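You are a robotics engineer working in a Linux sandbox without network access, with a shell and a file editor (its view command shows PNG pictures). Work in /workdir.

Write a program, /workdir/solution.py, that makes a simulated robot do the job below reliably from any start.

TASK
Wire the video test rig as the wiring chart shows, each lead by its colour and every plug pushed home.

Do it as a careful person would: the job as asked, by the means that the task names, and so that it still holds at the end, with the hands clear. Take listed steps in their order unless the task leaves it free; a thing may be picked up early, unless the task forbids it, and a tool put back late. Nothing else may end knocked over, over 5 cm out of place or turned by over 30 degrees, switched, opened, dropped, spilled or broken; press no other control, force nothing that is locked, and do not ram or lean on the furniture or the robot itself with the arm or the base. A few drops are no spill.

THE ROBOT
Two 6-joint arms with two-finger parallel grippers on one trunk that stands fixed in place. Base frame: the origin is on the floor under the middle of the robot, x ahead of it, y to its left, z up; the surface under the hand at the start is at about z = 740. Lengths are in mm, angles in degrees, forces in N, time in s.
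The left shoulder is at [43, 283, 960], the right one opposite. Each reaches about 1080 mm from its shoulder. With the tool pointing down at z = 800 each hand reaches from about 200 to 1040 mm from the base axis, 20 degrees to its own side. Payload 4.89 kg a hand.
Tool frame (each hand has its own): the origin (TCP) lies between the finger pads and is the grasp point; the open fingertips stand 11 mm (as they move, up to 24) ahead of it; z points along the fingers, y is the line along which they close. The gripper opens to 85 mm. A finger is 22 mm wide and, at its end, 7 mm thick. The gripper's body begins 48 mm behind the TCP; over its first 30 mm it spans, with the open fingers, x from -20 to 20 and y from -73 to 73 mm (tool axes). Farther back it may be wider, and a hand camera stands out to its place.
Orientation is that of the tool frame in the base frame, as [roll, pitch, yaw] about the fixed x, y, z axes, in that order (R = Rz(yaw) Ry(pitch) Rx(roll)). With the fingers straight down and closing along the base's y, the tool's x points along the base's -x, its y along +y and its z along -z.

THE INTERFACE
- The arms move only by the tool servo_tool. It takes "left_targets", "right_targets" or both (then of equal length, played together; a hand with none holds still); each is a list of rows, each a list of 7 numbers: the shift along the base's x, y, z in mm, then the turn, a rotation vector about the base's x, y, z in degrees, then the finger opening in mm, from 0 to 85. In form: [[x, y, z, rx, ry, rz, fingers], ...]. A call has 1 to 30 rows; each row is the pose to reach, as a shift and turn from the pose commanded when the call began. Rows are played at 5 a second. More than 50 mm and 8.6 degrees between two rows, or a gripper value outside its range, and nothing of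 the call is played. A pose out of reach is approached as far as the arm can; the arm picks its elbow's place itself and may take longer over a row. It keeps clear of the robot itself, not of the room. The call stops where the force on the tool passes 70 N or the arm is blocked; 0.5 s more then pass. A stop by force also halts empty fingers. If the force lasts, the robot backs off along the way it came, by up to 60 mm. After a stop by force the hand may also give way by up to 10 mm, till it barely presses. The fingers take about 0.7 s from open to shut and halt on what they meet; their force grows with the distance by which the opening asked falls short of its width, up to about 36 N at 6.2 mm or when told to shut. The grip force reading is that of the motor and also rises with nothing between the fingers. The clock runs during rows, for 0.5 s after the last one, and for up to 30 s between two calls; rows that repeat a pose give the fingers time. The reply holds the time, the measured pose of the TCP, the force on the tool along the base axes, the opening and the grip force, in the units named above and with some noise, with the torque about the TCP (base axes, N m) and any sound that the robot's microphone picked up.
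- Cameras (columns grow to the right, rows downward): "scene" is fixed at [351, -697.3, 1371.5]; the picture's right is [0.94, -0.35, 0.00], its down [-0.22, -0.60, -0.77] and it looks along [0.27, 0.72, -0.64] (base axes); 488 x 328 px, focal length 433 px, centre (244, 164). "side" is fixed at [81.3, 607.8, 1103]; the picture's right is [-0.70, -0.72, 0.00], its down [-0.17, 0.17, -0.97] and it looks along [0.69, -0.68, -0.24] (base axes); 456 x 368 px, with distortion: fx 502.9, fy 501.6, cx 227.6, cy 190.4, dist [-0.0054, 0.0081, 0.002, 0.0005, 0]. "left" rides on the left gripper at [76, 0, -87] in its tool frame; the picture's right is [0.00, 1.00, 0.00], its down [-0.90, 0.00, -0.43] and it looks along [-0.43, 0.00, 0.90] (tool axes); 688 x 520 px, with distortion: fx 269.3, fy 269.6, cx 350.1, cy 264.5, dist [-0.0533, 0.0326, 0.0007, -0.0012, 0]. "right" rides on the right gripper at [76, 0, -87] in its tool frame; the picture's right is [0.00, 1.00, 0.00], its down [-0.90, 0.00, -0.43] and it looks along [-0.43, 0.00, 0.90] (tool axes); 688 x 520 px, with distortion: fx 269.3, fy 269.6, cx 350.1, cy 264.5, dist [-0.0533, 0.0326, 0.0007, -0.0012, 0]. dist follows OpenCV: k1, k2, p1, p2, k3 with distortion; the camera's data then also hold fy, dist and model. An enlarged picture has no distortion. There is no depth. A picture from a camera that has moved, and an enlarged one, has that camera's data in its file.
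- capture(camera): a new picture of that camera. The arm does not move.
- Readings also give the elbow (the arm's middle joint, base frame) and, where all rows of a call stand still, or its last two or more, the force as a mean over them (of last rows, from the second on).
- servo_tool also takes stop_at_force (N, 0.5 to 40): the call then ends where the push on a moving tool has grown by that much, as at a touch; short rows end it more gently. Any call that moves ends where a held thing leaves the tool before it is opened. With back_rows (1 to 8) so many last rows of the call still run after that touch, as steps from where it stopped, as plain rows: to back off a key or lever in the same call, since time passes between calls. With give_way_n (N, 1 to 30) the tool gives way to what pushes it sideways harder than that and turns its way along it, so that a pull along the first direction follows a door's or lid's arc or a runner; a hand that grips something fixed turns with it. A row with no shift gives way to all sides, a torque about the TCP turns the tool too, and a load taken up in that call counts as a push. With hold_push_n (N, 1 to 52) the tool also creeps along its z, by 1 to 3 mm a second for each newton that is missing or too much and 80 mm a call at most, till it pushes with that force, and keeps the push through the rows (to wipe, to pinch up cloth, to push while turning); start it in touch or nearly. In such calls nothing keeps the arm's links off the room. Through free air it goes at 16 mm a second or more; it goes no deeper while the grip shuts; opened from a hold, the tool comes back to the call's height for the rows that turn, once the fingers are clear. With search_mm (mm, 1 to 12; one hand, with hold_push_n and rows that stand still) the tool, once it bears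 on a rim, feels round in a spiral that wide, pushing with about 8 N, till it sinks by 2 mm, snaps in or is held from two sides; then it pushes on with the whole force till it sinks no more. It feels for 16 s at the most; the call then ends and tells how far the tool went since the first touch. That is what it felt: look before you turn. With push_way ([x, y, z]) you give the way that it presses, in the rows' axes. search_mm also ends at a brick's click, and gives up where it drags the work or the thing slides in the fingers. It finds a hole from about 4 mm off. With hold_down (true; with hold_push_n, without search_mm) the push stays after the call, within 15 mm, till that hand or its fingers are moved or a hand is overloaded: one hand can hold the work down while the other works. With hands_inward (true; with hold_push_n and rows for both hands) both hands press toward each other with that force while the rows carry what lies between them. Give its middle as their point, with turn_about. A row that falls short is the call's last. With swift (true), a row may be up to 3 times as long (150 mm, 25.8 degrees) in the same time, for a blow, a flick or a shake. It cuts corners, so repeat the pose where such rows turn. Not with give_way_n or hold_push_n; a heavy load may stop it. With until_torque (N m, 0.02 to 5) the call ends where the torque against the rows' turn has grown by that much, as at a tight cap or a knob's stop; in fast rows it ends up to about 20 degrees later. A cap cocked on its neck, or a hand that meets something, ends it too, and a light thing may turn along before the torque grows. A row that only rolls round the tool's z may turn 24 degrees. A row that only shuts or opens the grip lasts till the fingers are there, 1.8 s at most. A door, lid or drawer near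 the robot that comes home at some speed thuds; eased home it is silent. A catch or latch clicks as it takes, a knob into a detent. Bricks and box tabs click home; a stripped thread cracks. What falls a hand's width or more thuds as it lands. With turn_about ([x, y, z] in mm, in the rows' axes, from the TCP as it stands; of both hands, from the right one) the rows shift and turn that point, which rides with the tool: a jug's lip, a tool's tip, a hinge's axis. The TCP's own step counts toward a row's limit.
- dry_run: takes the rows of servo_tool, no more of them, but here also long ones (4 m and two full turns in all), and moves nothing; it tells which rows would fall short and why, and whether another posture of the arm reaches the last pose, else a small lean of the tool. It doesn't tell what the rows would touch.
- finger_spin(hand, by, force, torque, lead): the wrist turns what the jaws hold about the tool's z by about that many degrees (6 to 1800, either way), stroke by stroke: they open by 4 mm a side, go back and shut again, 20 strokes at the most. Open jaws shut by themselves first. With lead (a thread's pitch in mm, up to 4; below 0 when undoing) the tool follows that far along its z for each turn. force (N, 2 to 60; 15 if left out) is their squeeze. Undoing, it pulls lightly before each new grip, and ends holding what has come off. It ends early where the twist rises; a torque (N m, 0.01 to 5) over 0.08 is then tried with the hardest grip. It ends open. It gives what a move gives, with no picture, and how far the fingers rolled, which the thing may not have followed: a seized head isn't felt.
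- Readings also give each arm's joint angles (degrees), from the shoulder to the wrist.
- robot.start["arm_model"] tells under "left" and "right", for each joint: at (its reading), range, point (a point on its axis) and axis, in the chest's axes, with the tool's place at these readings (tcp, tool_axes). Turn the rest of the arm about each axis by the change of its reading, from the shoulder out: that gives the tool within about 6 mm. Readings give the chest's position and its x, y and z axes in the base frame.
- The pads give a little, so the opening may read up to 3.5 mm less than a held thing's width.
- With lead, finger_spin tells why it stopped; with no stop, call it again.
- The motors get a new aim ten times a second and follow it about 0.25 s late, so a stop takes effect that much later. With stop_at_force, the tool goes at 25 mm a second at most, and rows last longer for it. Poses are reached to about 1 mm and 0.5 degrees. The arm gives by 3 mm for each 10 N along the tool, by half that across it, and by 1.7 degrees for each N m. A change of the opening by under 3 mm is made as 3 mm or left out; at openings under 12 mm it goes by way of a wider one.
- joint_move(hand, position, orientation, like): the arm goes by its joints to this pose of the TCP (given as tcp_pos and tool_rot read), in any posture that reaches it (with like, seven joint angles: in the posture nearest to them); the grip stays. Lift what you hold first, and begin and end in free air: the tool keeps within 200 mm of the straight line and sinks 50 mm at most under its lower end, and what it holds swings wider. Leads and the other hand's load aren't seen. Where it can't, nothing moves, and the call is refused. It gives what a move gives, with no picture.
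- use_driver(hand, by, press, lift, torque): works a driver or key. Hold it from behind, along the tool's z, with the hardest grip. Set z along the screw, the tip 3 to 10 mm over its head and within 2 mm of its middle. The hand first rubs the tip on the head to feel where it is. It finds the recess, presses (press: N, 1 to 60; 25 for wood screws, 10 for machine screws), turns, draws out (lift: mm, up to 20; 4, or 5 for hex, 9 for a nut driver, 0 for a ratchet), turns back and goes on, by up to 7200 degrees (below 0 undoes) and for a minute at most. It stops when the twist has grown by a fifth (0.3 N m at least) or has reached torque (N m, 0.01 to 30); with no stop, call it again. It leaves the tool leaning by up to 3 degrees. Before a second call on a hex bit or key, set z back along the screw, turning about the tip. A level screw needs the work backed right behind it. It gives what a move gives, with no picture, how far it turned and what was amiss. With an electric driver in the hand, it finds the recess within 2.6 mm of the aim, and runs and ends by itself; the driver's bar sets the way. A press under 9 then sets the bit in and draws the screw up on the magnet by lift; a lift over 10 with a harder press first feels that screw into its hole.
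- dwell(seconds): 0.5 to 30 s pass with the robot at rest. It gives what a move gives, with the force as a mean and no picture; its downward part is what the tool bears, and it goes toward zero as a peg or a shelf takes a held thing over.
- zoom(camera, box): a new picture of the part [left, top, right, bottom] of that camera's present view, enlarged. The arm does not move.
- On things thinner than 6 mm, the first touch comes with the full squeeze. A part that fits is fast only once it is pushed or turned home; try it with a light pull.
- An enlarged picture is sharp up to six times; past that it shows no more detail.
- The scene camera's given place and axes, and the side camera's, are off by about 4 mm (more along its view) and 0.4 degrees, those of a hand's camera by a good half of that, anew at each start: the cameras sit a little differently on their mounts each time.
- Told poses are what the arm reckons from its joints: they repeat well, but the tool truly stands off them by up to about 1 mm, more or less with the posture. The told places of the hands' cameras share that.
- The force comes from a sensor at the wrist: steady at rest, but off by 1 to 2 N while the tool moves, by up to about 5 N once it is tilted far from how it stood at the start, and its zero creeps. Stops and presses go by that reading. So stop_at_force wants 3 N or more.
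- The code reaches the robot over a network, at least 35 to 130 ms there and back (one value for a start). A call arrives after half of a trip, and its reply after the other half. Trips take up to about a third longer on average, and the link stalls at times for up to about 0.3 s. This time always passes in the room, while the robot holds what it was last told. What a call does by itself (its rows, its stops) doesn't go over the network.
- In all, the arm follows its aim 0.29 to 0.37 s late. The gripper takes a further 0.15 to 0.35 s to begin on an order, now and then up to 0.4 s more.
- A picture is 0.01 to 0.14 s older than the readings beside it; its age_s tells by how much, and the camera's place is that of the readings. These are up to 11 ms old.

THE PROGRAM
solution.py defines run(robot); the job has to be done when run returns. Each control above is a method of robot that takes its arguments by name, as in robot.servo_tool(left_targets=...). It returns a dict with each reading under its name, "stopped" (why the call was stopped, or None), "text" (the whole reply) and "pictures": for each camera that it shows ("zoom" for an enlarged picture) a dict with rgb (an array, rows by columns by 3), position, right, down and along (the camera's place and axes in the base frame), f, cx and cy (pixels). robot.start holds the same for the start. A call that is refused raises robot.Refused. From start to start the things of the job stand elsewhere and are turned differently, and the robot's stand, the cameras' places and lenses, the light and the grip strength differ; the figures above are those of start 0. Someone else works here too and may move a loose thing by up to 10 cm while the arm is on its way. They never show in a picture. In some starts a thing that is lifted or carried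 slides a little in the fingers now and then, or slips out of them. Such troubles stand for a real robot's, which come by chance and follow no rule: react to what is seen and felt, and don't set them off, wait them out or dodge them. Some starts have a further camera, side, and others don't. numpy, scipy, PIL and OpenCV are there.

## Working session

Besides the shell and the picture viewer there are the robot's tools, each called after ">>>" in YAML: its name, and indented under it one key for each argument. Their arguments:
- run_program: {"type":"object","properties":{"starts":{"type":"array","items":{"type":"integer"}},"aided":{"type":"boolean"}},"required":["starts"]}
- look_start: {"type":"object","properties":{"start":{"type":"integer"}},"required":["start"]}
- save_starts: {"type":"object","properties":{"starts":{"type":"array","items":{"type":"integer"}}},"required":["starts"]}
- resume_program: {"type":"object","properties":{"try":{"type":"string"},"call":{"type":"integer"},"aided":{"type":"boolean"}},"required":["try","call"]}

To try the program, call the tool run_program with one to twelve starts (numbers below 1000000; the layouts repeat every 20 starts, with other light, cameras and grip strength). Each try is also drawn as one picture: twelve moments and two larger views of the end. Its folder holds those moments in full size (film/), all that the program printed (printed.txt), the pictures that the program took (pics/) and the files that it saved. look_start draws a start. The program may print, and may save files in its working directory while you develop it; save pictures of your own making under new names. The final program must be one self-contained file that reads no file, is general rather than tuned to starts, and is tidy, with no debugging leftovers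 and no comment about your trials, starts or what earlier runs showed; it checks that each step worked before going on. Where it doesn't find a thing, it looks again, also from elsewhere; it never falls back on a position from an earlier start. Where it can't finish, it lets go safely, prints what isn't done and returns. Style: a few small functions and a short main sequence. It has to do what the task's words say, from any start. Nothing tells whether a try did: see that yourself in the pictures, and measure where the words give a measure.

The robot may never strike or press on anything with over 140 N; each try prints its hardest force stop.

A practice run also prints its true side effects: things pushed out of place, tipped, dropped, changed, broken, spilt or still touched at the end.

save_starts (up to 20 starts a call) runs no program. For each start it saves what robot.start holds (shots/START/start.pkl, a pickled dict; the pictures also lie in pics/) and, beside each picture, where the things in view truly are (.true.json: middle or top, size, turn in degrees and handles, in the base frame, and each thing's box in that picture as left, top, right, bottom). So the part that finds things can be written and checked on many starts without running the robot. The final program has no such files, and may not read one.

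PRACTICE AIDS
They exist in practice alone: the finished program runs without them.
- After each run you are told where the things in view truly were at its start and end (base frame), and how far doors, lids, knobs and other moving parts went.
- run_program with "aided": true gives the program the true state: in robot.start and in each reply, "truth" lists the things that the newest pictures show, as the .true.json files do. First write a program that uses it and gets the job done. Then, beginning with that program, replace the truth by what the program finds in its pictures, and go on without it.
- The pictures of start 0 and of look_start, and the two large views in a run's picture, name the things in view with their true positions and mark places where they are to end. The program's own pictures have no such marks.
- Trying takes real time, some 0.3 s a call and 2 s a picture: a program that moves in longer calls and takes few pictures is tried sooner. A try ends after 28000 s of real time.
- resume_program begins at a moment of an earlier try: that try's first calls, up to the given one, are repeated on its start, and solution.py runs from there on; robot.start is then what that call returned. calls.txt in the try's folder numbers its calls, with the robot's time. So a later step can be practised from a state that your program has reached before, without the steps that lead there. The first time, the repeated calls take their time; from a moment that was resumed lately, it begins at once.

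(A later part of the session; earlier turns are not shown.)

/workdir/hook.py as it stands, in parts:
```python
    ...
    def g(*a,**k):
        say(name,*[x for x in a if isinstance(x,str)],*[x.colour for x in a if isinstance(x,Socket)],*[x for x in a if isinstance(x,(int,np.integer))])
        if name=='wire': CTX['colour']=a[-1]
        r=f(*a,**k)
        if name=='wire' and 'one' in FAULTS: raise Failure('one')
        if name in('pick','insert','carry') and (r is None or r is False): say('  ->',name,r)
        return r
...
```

View /workdir/v/a.png

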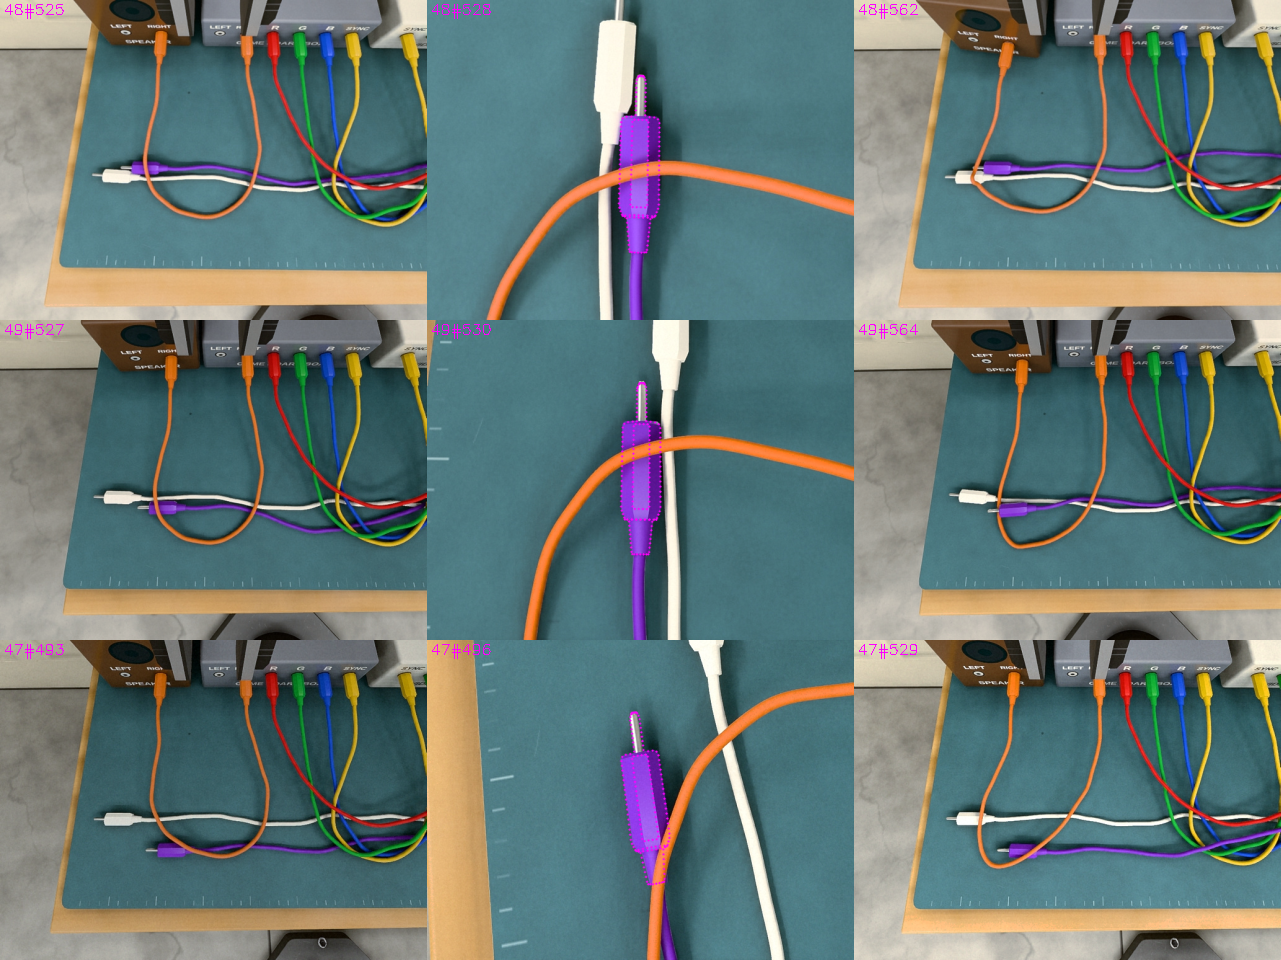

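```bash
cd /workdir && cat p1.py p2.py p3.py p4.py p5.py > sol_v3.py && cp p5.py p5_v3.py
python - <<'E'
import glob,re,collections,numpy as np
D=collections.defaultdict(list)
for r in sorted(glob.glob('runs/03[2-7]*')+glob.glob('runs/040*')):
    n=0
    for l in open(r+'/trace.txt'):
        w=l.split()
        if w[1:2]==['wire']: n=0
        if w[1:2]==['take'] and len(w)==2: n+=1
        if w[1:2]==['pick']: key=(w[2],w[3][0],'first' if n==1 else 'retry')
        if w[1:2]==['plan']:
            a=[[float(x) for x in g.split()] for g in re.findall(r'\[([^\]]*)\]',l)]
            along=a[0][0]+17+20*np.sin(np.radians(a[1][1])); D[key].append(int(round(along/5)*5))
for k in sorted(D):
    c=collections.Counter(D[k])
    if set(c)!={0}: print(k,sorted(c.items()))
E
grep -h "carry .*STOP$" runs/034_start209/trace.txt runs/035_start229/trace.txt runs/040_start249/trace.txt runs/040_start247/trace.txt | awk '$1<1100' | cut -c1-130
```

```text
('blue', 'l', 'retry') [(-20, 1), (-10, 1), (-5, 1), (0, 26), (5, 1), (25, 1)]
('blue', 'r', 'first') [(0, 51), (5, 3)]
('blue', 'r', 'retry') [(-5, 1), (0, 23), (5, 5), (10, 1), (30, 1)]
('green', 'l', 'retry') [(-5, 2), (0, 27)]
('green', 'r', 'retry') [(-30, 5), (-10, 1), (0, 27), (5, 1), (30, 1)]
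('orange', 'l', 'first') [(-30, 1), (0, 9), (5, 35), (15, 1)]
('orange', 'l', 'retry') [(-30, 5), (-25, 2), (-10, 3), (-5, 4), (0, 10), (5, 11), (10, 4), (15, 1), (20, 1), (25, 2), (30, 2)]
('orange', 'r', 'first') [(0, 45), (15, 1)]
('orange', 'r', 'retry') [(0, 36), (20, 1)]
('purple', 'l', 'first') [(0, 22), (5, 24)]
('purple', 'l', 'retry') [(-30, 3), (-25, 1), (-15, 1), (-10, 1), (-5, 6), (0, 14), (5, 13), (10, 3), (15, 1), (20, 1), (25, 4), (30, 2)]
('purple', 'r', 'retry') [(-10, 1), (-5, 1), (0, 50)]
('red', 'l', 'retry') [(-25, 1), (-10, 4), (-5, 1), (0, 27)]
('red', 'r', 'retry') [(-10, 1), (0, 29)]
('white', 'l', 'retry') [(-5, 1), (0, 33), (5, 3), (20, 1)]
('white', 'r', 'first') [(-5, 14), (0, 31)]
('white', 'r', 'retry') [(-5, 3), (0, 31)]
('yellow', 'l', 'retry') [(-30, 4), (-25, 1), (-5, 3), (0, 27)]
  304    carry l [-197.2  141.8   26.5] F[-0.9  0.4  0.4] g12.8 r [-193.2 -301.    26.4] F[-0.3  0.5  1.1] g12.8 STOP
  511    carry l [-228.1  278.1   26.9] F[-0.3  1.4  0. ] g12.8 r [-225.2 -169.3   26.9] F[-0.4  0.6  0.3] g13.2 STOP
  808    carry l [-134.6  152.    26.7] F[-0.3  0.5  1.4] g12.8 r [-132.4 -295.8   27.1] F[-0.1  0.5  0.2] g12.8 STOP
  993    carry l [-133.4  151.6   26.3] F[0.7 0.5 0.7] g12.8 r [-127.3 -290.8   26.5] F[0.  0.4 0.6] g12.8 STOP
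  595    carry l [-223.9  280.5   26.5] F[ 1.3 -0.7  0.4] g12.8 r [-226.6 -167.1   26.3] F[-3.6  0.3  8.1] g12.8 STOP
 1011    carry l [-128.1  155.1   26.7] F[-0.7 -0.4  0.2] g12.8 r [-133.4 -288.3   26.6] F[-0.9  0.2  0. ] g12.8 STOP
  616    carry l [-225.2  279.    26. ] F[-0.1 -0.6  0.5] g12.8 r [-225.9 -162.3   25.9] F[0.6 0.2 0.5] g12.8 STOP
```

```bash
cd /workdir; ls; wc -l p1.py p2.py p3.py p4.py p5.py
```

```text
dbg.py
dev.py
ev.py
geo.py
held.pkl
held.py
held2.pkl
hook.py
lib0.py
lib1.py
mk.sh
mkres.py
mm.py
mont.py
p1.py
p2.py
p3.py
p4.py
p4_old.py
p5.py
p5_old.py
p5_v2.py
p5_v3.py
pads.pkl
pics
runs
sh.py
shots
show.py
sol_v1.py
sol_v2.py
sol_v3.py
solution.py
start0
stats.py
stats2.py
stats3.py
stats4.py
t.py
t1.py
t10.py
t11.py
t12.py
t13.py
t14.py
t15.py
t16.py
t2.py
t3.py
t4.py
t5.py
t6.py
t7.py
t8.py
t9.py
tr.py
tr.sh
v
  193 p1.py
   97 p2.py
  120 p3.py
  153 p4.py
  339 p5.py
  902 total
```

```bash
cd /workdir; cat p1.py p2.py
```

```text
"""Wires the video test rig as its chart shows.

The hand cameras find the leads and the row of sockets, and read the chart. Lead by lead, the hands take both plugs,
carry them over the other leads, line each one up with its socket by sight, and push it in till it snaps.
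"""
from dataclasses import dataclass
from itertools import combinations, product

import cv2
import numpy as np
from numpy.linalg import inv, norm
from scipy.spatial.transform import Rotation

HANDS = {"left": 1, "right": -1}      # and the sign of y on their side
UP = np.array([0.0, 0.0, 1.0])
FINGERS_DOWN = np.diag([-1.0, 1.0, -1.0, 1.0])

# A plug's frame has its origin on the body's front face and x along the pin (mm).
PIN, BODY, RADIUS = 13.5, 30.0, 6.5
CORD = 4.5              # a cord's thickness
GRIP_AT = 17.0          # the fingers' middle, behind the front face
HOLE, RING = 2.1, 5.6    # radii of a socket's hole and of its bright ring
SOCKET_HEIGHT = 42.3    # above the mat
OPEN = 22.0             # finger opening that straddles one plug
TIP = 24.1              # fingertips ahead of the TCP at that opening
PITCH = 14              # the fingers point this much forward as they take a plug
STANDOFF = 18           # between pin and socket while both are measured
HOME = 5                # a plug that stands out by less is home
APART = 210             # the least distance between the hands
TABLE = 745             # the table's height, roughly
HUES = {"red": (1, 12), "orange": (24, 11), "yellow": (49, 14),      # middle and half range (degrees)
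        "green": (132, 22), "blue": (224, 16), "purple": (272, 24)}
COLOURS = [*HUES, "white"]


# ---------------------------------------------------------------- geometry

def frame(point=(0, 0, 0), yaw=0.0, lean=0.0, pitch=0.0):
    """Pose at a point, turned about z (yaw), then its own x (lean), then nose up (pitch)."""
    pose = np.eye(4)
    pose[:3, :3] = Rotation.from_euler("ZXY", [yaw, lean, -pitch], degrees=True).as_matrix()
    pose[:3, 3] = point
    return pose


def apply(pose, points):
    return np.asarray(points, float) @ pose[:3, :3].T + pose[:3, 3]


def grid(xs, ys):
    """Points of the xy plane: a row for each x, a column for each y."""
    return np.stack(np.meshgrid(xs, ys, [0.0], indexing="ij"), -1)[:, :, 0]


def distance(pose, other):
    return norm(pose[:3, 3] - other[:3, 3])


def across(rig, pose):
    """How far to the left a pose lies in the rig's frame."""
    return (inv(rig) @ pose)[1, 3]


def yaw_of(pose):
    return np.degrees(np.arctan2(pose[1, 0], pose[0, 0]))


def coordinates(tool, middle):
    """Position, yaw, lean and pitch of a tool pose, the yaw within half a turn of a middle."""
    yaw, lean, pitch = Rotation.from_matrix((tool @ FINGERS_DOWN)[:3, :3]).as_euler("ZXY", degrees=True)
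    return np.array([*tool[:3, 3], middle + (yaw - middle + 180) % 360 - 180, lean, -pitch])


def circle(x, radius, count=8):
    """Corners of a regular polygon round the x axis, with a flat side up."""
    angles = (np.arange(count) + 0.5) * 2 * np.pi / count
    reach = radius / np.cos(np.pi / count)
    return np.stack([np.full(count, x), reach * np.cos(angles), reach * np.sin(angles)], 1)


PLUG_BODY = np.vstack([circle(0, 5.5), circle(-1, RADIUS), circle(3 - BODY, RADIUS), circle(-BODY, 5.2)])
PLUG_TAIL = np.vstack([circle(-BODY, 3.9, 16), circle(-BODY - 10, 2.8, 16)])
PLUG_PIN = np.vstack([circle(0, 1.65, 16), circle(PIN - 1.7, 1.65, 16), circle(PIN, 0.9, 16)])


# ---------------------------------------------------------------- pictures

class View:
    """A picture and the place of its camera."""

    def __init__(self, picture, position, tint):
        self.rgb = develop(picture["rgb"], tint)
        self.position = position
        self.axes = np.array([picture["right"], picture["down"], picture["along"]])
        self.focal, self.centre = picture["f"], np.array([picture["cx"], picture["cy"]])

    def project(self, points):
        local = (points - self.position) @ self.axes.T
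        return self.centre + self.focal * local[..., :2] / np.maximum(local[..., 2:], 1.0)

    def flatten(self, pose, xs, ys):
        """The picture as laid onto the xy plane of a pose: a row for each x, a column for each y."""
        return sample(self.rgb, self.project(apply(pose, grid(xs, ys))))


def sample(image, pixels):
    return cv2.remap(image, pixels.astype(np.float32), None, cv2.INTER_LINEAR, borderMode=cv2.BORDER_REPLICATE)


def brightness(rgb):
    return np.log(rgb.mean(2, dtype=np.float32) + 12)


def ramp(values, zero, one):
    return np.clip((values - zero) / (one - zero), 0, 1)


def likeness(rgb, colour):
    """0 to 1 for each pixel: how much it looks like a lead of that colour."""
    hue, saturation, value = cv2.split(cv2.cvtColor(rgb / 255, cv2.COLOR_RGB2HSV))
    if colour == "white":
        return ramp(saturation, 0.36, 0.2) * ramp(value, 0.42, 0.75)
    if colour == "mat":
        return ramp(abs(hue - 187), 22, 16) * ramp(saturation, 0.2, 0.3) * ramp(value, 0.1, 0.2)
    middle, reach = HUES[colour]
    off = np.abs((hue - middle + 180) % 360 - 180)
    return ramp(off, reach + 3, reach - 3) * ramp(saturation, 0.25, 0.48) * ramp(value, 0.12, 0.27)


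def develop(rgb, tint):
    """A picture freed of the camera's tint, and given back the red whose loss in glare turns orange into yellow."""
    raw = rgb.astype(np.float32)
    rgb = raw / tint ** ramp(raw.min(2, keepdims=True), 230, 150)      # white glare has no tint
    exposure = np.percentile(rgb[..., 1] * (likeness(rgb, "mat") > 0.5), 85)
    lost = (raw[..., 0] > 250) & (raw[..., 2] < 200)
    rgb[lost, 0] += np.maximum(2.3 * exposure - rgb[lost, 0], 0) / 2
    return rgb


def outline(view, pose, solids):
    """Points on the joint outline of convex solids, and the outward normals there in the picture."""
    pixels = [view.project(apply(pose, solid)).astype(np.float32) for solid in solids]
    hulls = [cv2.convexHull(p, returnPoints=False)[:, 0] for p in pixels]
    points, normals = [], []
    for solid, flat, hull in zip(solids, pixels, hulls):
        others = [p[h] for p, h in zip(pixels, hulls) if p is not flat]
        for a, b in zip(hull, np.roll(hull, -1)):
            side = flat[b] - flat[a]
            count = int(np.ceil(norm(side) / 8))
            for t in (np.arange(count) + 0.5) / count:
                if all(cv2.pointPolygonTest(o, (flat[a] + t * side).tolist(), False) < 0 for o in others):
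                    points.append(solid[a] + t * (solid[b] - solid[a]))
                    normals.append(np.array([side[1], -side[0]]) / norm(side))
    return np.array(points), np.array(normals)


def fit(sights, pose, spread, blur=1.6):
    """Shifts and turns a model till the images are brightest inside its edges against outside them.

    A sight is a view, an image made from it, and the model's edges there.
    spread is the doubt along and about the model's own axes (mm, degrees).
    Returns the best pose and the mean contrast across the edges.
    """
    spread = np.array(spread, float) + 1e-6
    mean, cover = np.zeros(6), np.diag(spread ** 2)
    rng = np.random.default_rng(0)
    pixels_per_mm = sights[0][0].focal / norm(pose[:3, 3] - sights[0][0].position)
    for width in np.geomspace(blur * pixels_per_mm, 1.6, 14):
        tries = rng.multivariate_normal(mean, cover, 900)
        turns = Rotation.from_rotvec(tries[:, 3:], degrees=True).as_matrix()
        contrast = 0
        for view, image, (points, normals) in sights:
            pixels = view.project(apply(pose, points @ turns.transpose(0, 2, 1) + tries[:, None, :3]))
            soft = cv2.GaussianBlur(image, (0, 0), width / 1.5)
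            step = sample(soft, pixels - width * normals) - sample(soft, pixels + width * normals)
            step = np.clip(step, -0.6, 0.6) if image.ndim == 2 else np.sqrt(norm(step, axis=2))
            contrast = contrast + step.mean(1) / len(sights)
        best = np.argsort(0.001 * ((tries / spread) ** 2).sum(1) - contrast)[:45]
        mean, cover = tries[best].mean(0), 2.0 * np.cov(tries[best].T)
    change = np.eye(4)
    change[:3, :3], change[:3, 3] = Rotation.from_rotvec(mean[3:], degrees=True).as_matrix(), mean[:3]
    return pose @ change, contrast[best].mean()


def fit_pads(view, tool, gap):
    """How far the pads' grey side faces appear off their place in the tool frame, how clearly, and in what colour."""
    faces = [np.array([[11, side * (gap / 2 + y), z] for y in (1.5, 6.5) for z in (-13.5, 24.0)])
             for side in (-1, 1)]
    points, normals = outline(view, tool, faces)
    clear = points[:, 2] < 11          # nearer the tips, the background borders on the faces
    seen, contrast = fit([(view, brightness(view.rgb), (points[clear], normals[clear]))], tool, (3, 3, 3, 0, 0, 0))
    middles = np.mean(faces, 1)[:, None] + np.outer(np.arange(-15, 15), UP)
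    return (inv(tool) @ seen)[:3, 3], contrast, sample(view.rgb, view.project(apply(seen, middles))).mean((0, 1))


# ---------------------------------------------------------------- the robot

class Arms:
    """Both hands: moves to absolute poses, and pictures from their calibrated cameras."""

    def __init__(self, robot):
        self.robot, self.reply, self.snaps = robot, robot.start, 0
        self.gap, self.tint = dict.fromkeys(HANDS, OPEN), dict.fromkeys(HANDS, 1)
        self.lens, self.mount, self.base = {}, {}, {}
        for hand in HANDS:
            picture, into_tool = robot.start["pictures"][hand], inv(self.pose(hand))
            self.mount[hand] = apply(into_tool, picture["position"])
            axes = np.array([picture["right"], picture["down"], picture["along"]]) @ into_tool[:3, :3].T
            self.lens[hand] = axes, picture["f"], np.array([picture["cx"], picture["cy"]]), picture["rgb"].shape
            self.base[hand] = np.array(robot.start["arm_model"][hand]["point"][0])

    def pose(self, hand):
        pose = frame(self.reply[hand + "_tcp_pos"])
        pose[:3, :3] = Rotation.from_euler("xyz", self.reply[hand + "_tool_rot"], degrees=True).as_matrix()
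        return pose

    def ends(self, hand, goal):
        """Position and angles of the tool now and at a goal, the yaws such that the wrist can turn between them."""
        shoulder, *_, wrist = HANDS[hand] * np.array(self.reply[hand + "_joint angles"])
        now, then = (complex(*(pose[:3, 3] - self.base[hand])[:2]) for pose in (self.pose(hand), goal))
        swing = np.angle(then / now, deg=True)
        return coordinates(self.pose(hand), wrist - shoulder), coordinates(goal, swing - shoulder)

    def paths(self, goals, step, turn=8):
        """For each hand, equally many poses from where it is to its goal."""
        ends = {hand: self.ends(hand, goal) for hand, goal in goals.items()}
        count = int(max(max(norm((b - a)[:3]) / step, np.abs(b - a)[3:].sum() / turn)
                        for a, b in ends.values())) + 1
        return {h: [frame(c[:3], *c[3:]) @ FINGERS_DOWN for c in np.linspace(a, b, count + 1)]
                for h, (a, b) in ends.items()}

    def rows(self, hand, path):
        """The later poses of a path as rows from its first."""
        turns = [Rotation.from_matrix(p[:3, :3] @ path[0][:3, :3].T).as_rotvec(degrees=True) for p in path]
        return [np.r_[p[:3, 3] - path[0][:3, 3], turn, self.gap[hand]].tolist() for p, turn in zip(path, turns)][1:]

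    def servo(self, **arguments):
        """Plays rows, counts the snaps that were heard, and tells whether the call was stopped."""
        self.reply = self.robot.servo_tool(**arguments)
        self.snaps += "snap" in self.reply["text"]
        return bool(self.reply["stopped"])

    def move(self, goals, step=40, **options):
        """Moves the hands together, step mm a row at most. Tells whether that went without a stop."""
        paths = self.paths(goals, step)
        for first in range(0, len(next(iter(paths.values()))) - 1, 20):
            rows = {h + "_targets": self.rows(h, path[first:first + 21]) for h, path in paths.items()}
            if self.servo(**{name: r + r[-1:] for name, r in rows.items()}, **options):
                return False
        return True

    def shift(self, hand, by, step=10, **options):
        """A straight move from the commanded pose. Tells whether it was stopped."""
        count = min(int(norm(by) / step) + 1, 29)
        rows = [np.r_[np.multiply(by, k / count), 0, 0, 0, self.gap[hand]].tolist() for k in range(1, count + 1)]
        return self.servo(**{hand + "_targets": rows + rows[-1:]}, **options)

    def grip(self, hand, gap):
        self.gap[hand] = gap
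        self.servo(**{hand + "_targets": [[0, 0, 0, 0, 0, 0, gap]] * 3})

    def holds(self, hand):
        return self.gap[hand] == 0 and abs(self.reply[hand + "_finger_gap"] - 2 * RADIUS) < 2

    def reaches(self, hand, goal):
        path = self.paths({hand: goal}, 400, 60)[hand]
        return "short" not in self.robot.dry_run(**{hand + "_targets": self.rows(hand, path)})["text"]

    def look(self, hand, point, width):
        """An enlarged picture round a point, width pixels of the full picture wide."""
        tool = self.pose(hand)
        axes, focal, centre, shape = self.lens[hand]
        local = axes @ (apply(inv(tool), point) - self.mount[hand])
        half = np.array([width, width * shape[0] / shape[1]]) / 2
        middle = np.clip(centre + focal * local[:2] / local[2], half, np.array(shape[1::-1]) - half)
        box = np.r_[middle - half, middle + half].round().astype(int).tolist()
        picture = self.robot.zoom(camera=hand, box=box)["pictures"]["zoom"]
        return View(picture, apply(tool, self.mount[hand]), self.tint[hand])

    def calibrate(self, hand):
        """Corrects the camera's place on the hand and its tint from how it sees the finger pads."""
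        tool, self.tint[hand] = self.pose(hand), 1
        view = self.look(hand, apply(tool, (11, 0, 4)), 130)
        for _ in range(2):
            offset, contrast, grey = fit_pads(view, tool, self.reply[hand + "_finger_gap"])
            if contrast < 0.2:
                return False
            self.mount[hand], self.tint[hand] = self.mount[hand] - offset, grey / grey[1]
            view.position = apply(tool, self.mount[hand])
        return True
```

```bash
cd /workdir; cat p5.py
```

```text
# ---------------------------------------------------------------- picking up

def clearance(tool, points):
    """About how far points stay from the open gripper and its camera."""
    x, y, z = apply(inv(tool), points).T
    height = TIP - z
    half_width = np.interp(height, (5, 7, 39, 48, 90, 100, 112), (18, 24.5, 24.5, 42, 65, 65, 42))
    half_depth = np.interp(height, (36, 40, 58, 62, 112, 120), (11, 16, 16, 20, 20, 38))
    gripper = np.max([abs(x) - half_depth, abs(y) - half_width, -height], 0)
    camera = np.max([abs(x - 48) - 48, abs(y) - 18, 100 - height], 0)
    return np.minimum(gripper, camera).min(initial=99)


def obstacles(view, rig, sockets, colour, plug):
    """Points on the boxes' fronts and the plugs in them, and points on other leads round a plug."""
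    wall = grid(np.arange(0, 160, 5), across(rig, plug) + np.arange(-120, 121, 5))
    solid = [apply(rig @ frame(pitch=90), wall.reshape(-1, 3))]
    solid += [apply(s.pose, circle(x, RADIUS)) for s in sockets if s.filled for x in range(-45, 0, 5)]
    xs, ys = np.arange(-50, 20), np.arange(-35, 36)
    below = frame((*plug[:2, 3], rig[2, 3] + CORD), yaw_of(plug))
    flat, spots, cords = view.flatten(below, xs, ys), grid(xs, ys), []
    for other in (socket for socket in sockets if socket.colour != colour):
        seen = (cv2.blur(likeness(flat, other.colour), (3, 3)) > 0.7) & (abs(spots[..., 1]) > 3)
        cords += [apply(below, spots[seen] + height * UP) for height in ((0, 30) if other.filled else (0,))]
    return np.vstack(solid), np.vstack(cords)


def flanked(plug, cords):
    """Whether a cord runs along a plug, so near that fingers reaching down to the mat would pinch it too."""
    x, y, _ = apply(inv(plug), cords).T
    near = (-BODY < x) & (x < 0) & (abs(y) < OPEN / 2 + 2)
    return any(len(set(x[near & side].round())) > 20 for side in (y < 0, y > 0))


def astride(rig, plug, along, lean, pitch):
    """The tool pose with the open fingers on both sides of a plug, down to its underside or the mat."""
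    tips = plug @ frame((along - GRIP_AT, -lean / 8, 0), 0, lean, pitch)
    room = apply(tips, grid((-11, 11), (-18, 18)))[..., 2].min() - rig[2, 3]
    return tips @ frame(UP * (TIP - min(room / tips[2, 2], RADIUS))) @ FINGERS_DOWN


def plan_grasp(rig, plug, solid, cords):
    """Where the fingers land, where they slide to before they shut, and where the plug then lies.

    Next to the boxes the hand lands leaning, and draws the plug out to where it can stand upright.
    Where a cord crosses the plug it lands beside that, and sweeps it off on its way along the plug.
    """
    def landing_cost(along, lean, pitch):
        tool = astride(rig, plug, along, lean, pitch)
        return (0.03 * abs(along) + 0.2 * abs(lean) + 0.02 * abs(pitch - PITCH) + 0.005 * abs(lean * pitch)
                - min(clearance(tool, solid), 3) - 0.4 * min(clearance(tool, cords), 2))

    def drawn(by):
        return frame(-by * rig[:3, 0]) @ plug

    def grasp_cost(by, lean, pitch):
        return (0.1 * by + 0.1 * abs(lean) + 0.1 * abs(pitch - PITCH)
                - min(clearance(astride(rig, drawn(by), 0, lean, pitch), solid), 4))

    landing = min(product(range(-30, 31, 5), range(-16, 17, 2), (PITCH, 25, 0, -15)), key=lambda o: landing_cost(*o))
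    by, lean, pitch = min(product(range(0, 90, 3), (0, -3, 3), (PITCH, 10, 20)), key=lambda o: grasp_cost(*o))
    return astride(rig, plug, *landing), astride(rig, drawn(by), 0, lean, pitch), drawn(by)


def in_hand(pitch, x=0, z=TIP - 4):
    """A plug's pose in the frame of a tool that holds it at that pitch, at x and z of that frame."""
    return frame((x, 0, z)) @ FINGERS_DOWN @ frame(pitch=-pitch) @ frame((GRIP_AT, 0, 0))


def hover(middle):
    """The tool pose that has the camera straight above a plug's middle."""
    return middle @ frame((70, 0, 190)) @ FINGERS_DOWN


def locate(arms, rig, colour, hand, middle):
    """A view from above and the pose of the plug below the hand, measured from two places, or None."""
    above = arms.look(hand, middle[:3, 3], 150)
    arms.shift(hand, -np.copysign(80, middle[:3, 1] @ rig[:3, 0]) * middle[:3, 1], 40)
    aside = arms.look(hand, middle[:3, 3], 150)
    for views in (above, aside), (aside, above):
        near = find_plugs(views[0], frame((*middle[:2, 3], rig[2, 3])), colour, (-45, 45), (-45, 45))
        plug, contrast = fit_loose(views, colour, near[0][1]) if near else (None, 0)
        if contrast > 0.25:
            flat = apply(plug, (-BODY / 2, 0, 0))[2] < rig[2, 3] + RADIUS + 2
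            return above, frame((*plug[:2, 3], rig[2, 3] + RADIUS), yaw_of(plug)) if flat else plug
    return None


def set_down(arms, hand, goal):
    """Lowers the fingers to a pose, or till they touch. Tells whether they got within a cord's thickness of it."""
    arms.shift(hand, (goal - arms.pose(hand))[:3, 3] + 4 * goal[:3, 2], 2, stop_at_force=4)
    x, y, z = (inv(goal) @ arms.pose(hand))[:3, 3]
    return z > -7.5 and np.hypot(x, y) < 4


def draw_out(arms, hand, by):
    """Moves the plug between the fingers over the mat, held lest they ride up on it. Tells whether it came freely."""
    arms.grip(hand, 0)
    stopped = arms.shift(hand, by + 0.5 * UP, 3, stop_at_force=7)
    arms.grip(hand, OPEN)
    return not stopped


def close_on(arms, hand, landing, grasp, shallow):
    """Slides the fingers from where they landed to the grasp, and shuts them. Tells whether they hold a plug."""
    if distance(landing, grasp) > 2:
        arms.move({hand: frame((arms.pose(hand)[2, 3] - landing[2, 3] + 0.5) * UP) @ grasp}, 3)
        set_down(arms, hand, grasp)
    if shallow:
        arms.move({hand: frame(CORD * UP) @ grasp})
    arms.grip(hand, 0)
    return arms.holds(hand)


def let_go(arms, hand):
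    arms.grip(hand, 19)
    arms.shift(hand, -110 * arms.pose(hand)[:3, 2], 25)
    arms.gap[hand] = OPEN


def pick(arms, rig, sockets, colour, hand, middle):
    """Takes the plug below the hand. Returns its pose in the tool's frame, or None."""
    view, plug = locate(arms, rig, colour, hand, middle) or (None, None)
    if plug is None or min(distance(plug, socket.pose) for socket in sockets) < PIN:
        return None
    solid, cords = obstacles(view, rig, sockets, colour, plug)
    landing, grasp, drawn = plan_grasp(rig, plug, solid, cords)
    approach = ({hand: landing @ frame(-height * UP)} for height in (175, 45))
    if (all(arms.move(goal, 20, stop_at_force=10) for goal in approach)
            and set_down(arms, hand, landing)
            and (distance(plug, drawn) < 5 or draw_out(arms, hand, (drawn - plug)[:3, 3]))
            and close_on(arms, hand, landing, grasp, flanked(plug, cords))):
        held = inv(arms.pose(hand)) @ drawn
        x, _, z = apply(held, (-GRIP_AT, 0, 0))
        return in_hand(np.degrees(np.arctan2(held[2, 0], -held[0, 0])), x, z)
    let_go(arms, hand)
    return None


def put_down(arms, tools):
    """Lays what the hands hold on the mat, with the tools at about those poses."""
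    for height in 85, 25:
        arms.move({hand: frame((height if arms.holds(hand) else 85) * UP) @ tools[hand] for hand in tools}, 25)
    for hand in tools:
        if arms.holds(hand):
            set_down(arms, hand, tools[hand])
        let_go(arms, hand)


def step_aside(arms, rig, hand, poses):
    """Takes an idle hand to where it leaves the other one free at all those poses."""
    side = HANDS[hand]
    y = side * max(250, APART + 80 + max(side * across(rig, pose) for pose in poses))
    arms.move({hand: rig @ frame((-130, y, 250)) @ FINGERS_DOWN})


def take(arms, rig, sockets, empty, lift):
    """Takes a lead's loose ends, both if they lie far enough apart. Returns each hand's plug pose in it.

    If one end is hidden or hemmed in, the other one is only lifted that high and laid back, which draws it out.
    """
    colour = empty[0].colour
    middles = find_loose(arms, rig, sockets, colour)
    if not middles:
        return {}
    hands = list(HANDS)
    if across(rig, middles[0]) - across(rig, middles[-1]) < APART:
        hands.sort(key=lambda hand: -HANDS[hand] * (middles[0] + empty[0].pose)[1, 3])
        step_aside(arms, rig, hands.pop(), middles[:1] + [socket.pose for socket in empty])
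    arms.move({hand: hover(middle) for hand, middle in zip(hands, middles)})
    picked = {hand: pick(arms, rig, sockets, colour, hand, middle) for hand, middle in zip(hands, middles)}
    held = {hand: plug for hand, plug in picked.items() if plug is not None}
    if held and (len(held) < len(hands) or len(middles) < len(empty)):
        grasps = {hand: arms.pose(hand) for hand in held}
        arms.move({hand: frame(lift * UP) @ tool for hand, tool in grasps.items()}, stop_at_force=7)
        put_down(arms, grasps)
        return {}
    return held


# ---------------------------------------------------------------- plugging in

def before(socket, held, lean, gap, above=0):
    """The tool pose that has the held plug's tip a gap before a socket."""
    return socket.pose @ frame((-PIN - gap, 0, above), lean=lean) @ inv(held)


def choose_lean(arms, hand, held, socket):
    """The least roll about the plug's axis with which the arm reaches a socket."""
    leans = -HANDS[hand] * np.array([0, 8, 16, 24])
    return next((lean for lean in leans if arms.reaches(hand, before(socket, held, lean, -PIN - 10, 60))), 0)


def carry(arms, rig, held, places, free):
    """Carries the held plugs over the other leads to places before the boxes. Puts them back if that fails.

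    A lead that is free at both ends is first drawn out from under the ones that are plugged in.
    """
    grasps = {hand: arms.pose(hand) for hand in held}
    slack = 12 * (len(held) - 1) * rig[:3, 1]
    legs = [{hand: frame(60 * UP - HANDS[hand] * slack) @ tool for hand, tool in grasps.items()}]
    if free:
        legs += [{hand: frame(180 * UP - (195 + (inv(rig) @ tool)[0, 3]) * rig[:3, 0]) @ tool
                  for hand, tool in grasps.items()}]
    legs += [{hand: rig @ frame((x, places[hand], z)) @ inv(held[hand]) for hand in held}
             for x, z in ((-110, 190), (-PIN - STANDOFF, 120))]
    if all(arms.move(goals, 28, stop_at_force=7) and all(map(arms.holds, held)) for goals in legs):
        return True
    put_down(arms, grasps)
    return False


def line_up(arms, hand, held, socket, lean):
    """Measures the held plug and its socket in the same pictures. Returns the plug's pose in the hand, or None."""
    for _ in range(4):
        arms.move({hand: before(socket, held, lean, STANDOFF)}, 20)
        if not arms.holds(hand):
            break
        tool = arms.pose(hand)
        view = arms.look(hand, apply(tool @ held, (-GRIP_AT, 0, 0)), 160)
        plug, plug_contrast = fit_held(view, socket.colour, tool @ held)
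        ring, ring_contrast = fit_socket(arms.look(hand, socket.pose[:3, 3], 116), socket.pose, (2, 3, 1.5, 0, 0, 0))
        if plug_contrast > 0.18:
            held = inv(tool) @ plug
        if ring_contrast > 0.25:
            socket.pose = ring
            if plug_contrast > 0.18 and abs(across(ring, plug)) < 1.5:
                return held
    return None


def depth(arms, hand, held, socket):
    """How far the held plug's pin has come into a socket."""
    return (inv(socket.pose) @ arms.pose(hand) @ held)[0, 3] + PIN


def enter(arms, hand, held, socket, lean):
    """Puts the held plug's pin into the socket, feeling for the hole if need be. Tells whether it is in."""
    forward = socket.pose[:3, 0]
    for gap in 10, 6, 3:
        arms.move({hand: before(socket, held, lean, gap)}, 5)
    arms.shift(hand, (PIN + 7) * forward, 1, stop_at_force=8)
    if -4 < depth(arms, hand, held, socket) < 6:
        arms.shift(hand, 0 * forward, hold_push_n=10, search_mm=4, push_way=forward.tolist())
    if depth(arms, hand, held, socket) > 3:
        return True
    arms.shift(hand, -10 * forward)
    return False


def rock(arms, hand, socket, turn):
    """Tips the held plug about the socket's mouth, while pushing it."""
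    rows = [[0, 0, 0, *(angle * socket.pose[:3, 1]).tolist(), 0] for angle in np.linspace(0, turn, 13)[1:]]
    arms.servo(**{hand + "_targets": rows}, hold_push_n=20, push_way=socket.pose[:3, 0].tolist(),
               turn_about=(socket.pose - arms.pose(hand))[:3, 3].tolist())


def press_home(arms, hand, held, socket, lean):
    """Pushes the held plug on till it snaps in. One that jams is rocked, and then gripped anew."""
    snaps = arms.snaps
    for force in 22, 26, 30:
        arms.shift(hand, 20 * socket.pose[:3, 0], 1, stop_at_force=force)
        for turn in 5, -10, 15, -20:
            if arms.snaps == snaps and depth(arms, hand, held, socket) < PIN - 1:
                rock(arms, hand, socket, turn)
        if arms.snaps > snaps:
            return
        reached, held = depth(arms, hand, held, socket), in_hand(PITCH)
        arms.grip(hand, 19)
        arms.move({hand: before(socket, held, lean, -min(reached, 9))}, 5)
        arms.grip(hand, 0)
        if not arms.holds(hand):
            return


def insert(arms, hand, held, socket):
    """Plugs the held plug in and lets it go, or lays it on the mat. Tells whether it snapped in."""
    snaps, lean = arms.snaps, choose_lean(arms, hand, held, socket)
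    arms.move({hand: before(socket, held, lean, STANDOFF, 80)}, 30)
    for _ in range(3):
        seen = line_up(arms, hand, held, socket, lean)
        if seen is not None and enter(arms, hand, seen, socket, lean):
            if arms.snaps == snaps:
                press_home(arms, hand, seen, socket, lean)
            let_go(arms, hand)
            return arms.snaps > snaps
    put_down(arms, {hand: before(socket, held, 0, 90, RADIUS - SOCKET_HEIGHT)})
    return False


def plug_in(arms, rig, held, empty):
    """Brings the held plugs to their sockets and plugs them in, the outer one while the other one waits."""
    goals = {"left": empty[0], "right": empty[-1]}
    places = {hand: across(rig, goals[hand].pose) for hand in held}
    first, *waiting = sorted(held, key=lambda hand: -HANDS[hand] * places[hand])
    for hand in waiting:
        places[hand] = places[first] + HANDS[hand] * max(APART, places["left"] - places["right"])
    if carry(arms, rig, held, places, len(empty) == 2):
        goals[first].filled = insert(arms, first, held[first], goals[first])
        for hand in waiting:
            step_aside(arms, rig, first, [goals[hand].pose])
            goals[hand].filled = insert(arms, hand, held[hand], goals[hand])


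def wire(arms, rig, sockets, colour):
    """Plugs both ends of a lead in, taking up anew whatever is still loose."""
    for attempt in range(10):
        empty = [socket for socket in sockets if socket.colour == colour and not socket.filled]
        if not empty:
            return
        for socket in empty if attempt else ():
            find_again(arms, rig, socket)
        held = take(arms, rig, sockets, empty, 100 + 35 * attempt)
        if held:
            plug_in(arms, rig, held, empty)


def give_up(arms):
    """Lowers what the hands hold till it touches, lets it go, and raises them."""
    for hand in HANDS:
        if arms.holds(hand):
            arms.shift(hand, (TABLE - arms.pose(hand)[2, 3]) * UP, 4, stop_at_force=4)
        let_go(arms, hand)


def run(robot):
    arms = Arms(robot)
    try:
        rig, sockets = survey(arms)
        for colour in wiring_order(arms, rig, sockets):
            wire(arms, rig, sockets, colour)
        for socket, gap in zip(sockets, inspect(arms, rig, sockets)):
            if gap > HOME or not socket.filled:
                print(f"Not done: one {socket.colour} plug is not home in its socket.")
    except (Failure, robot.Refused) as trouble:
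        print(f"Not done: the wiring, since {trouble}.")
        give_up(arms)
```

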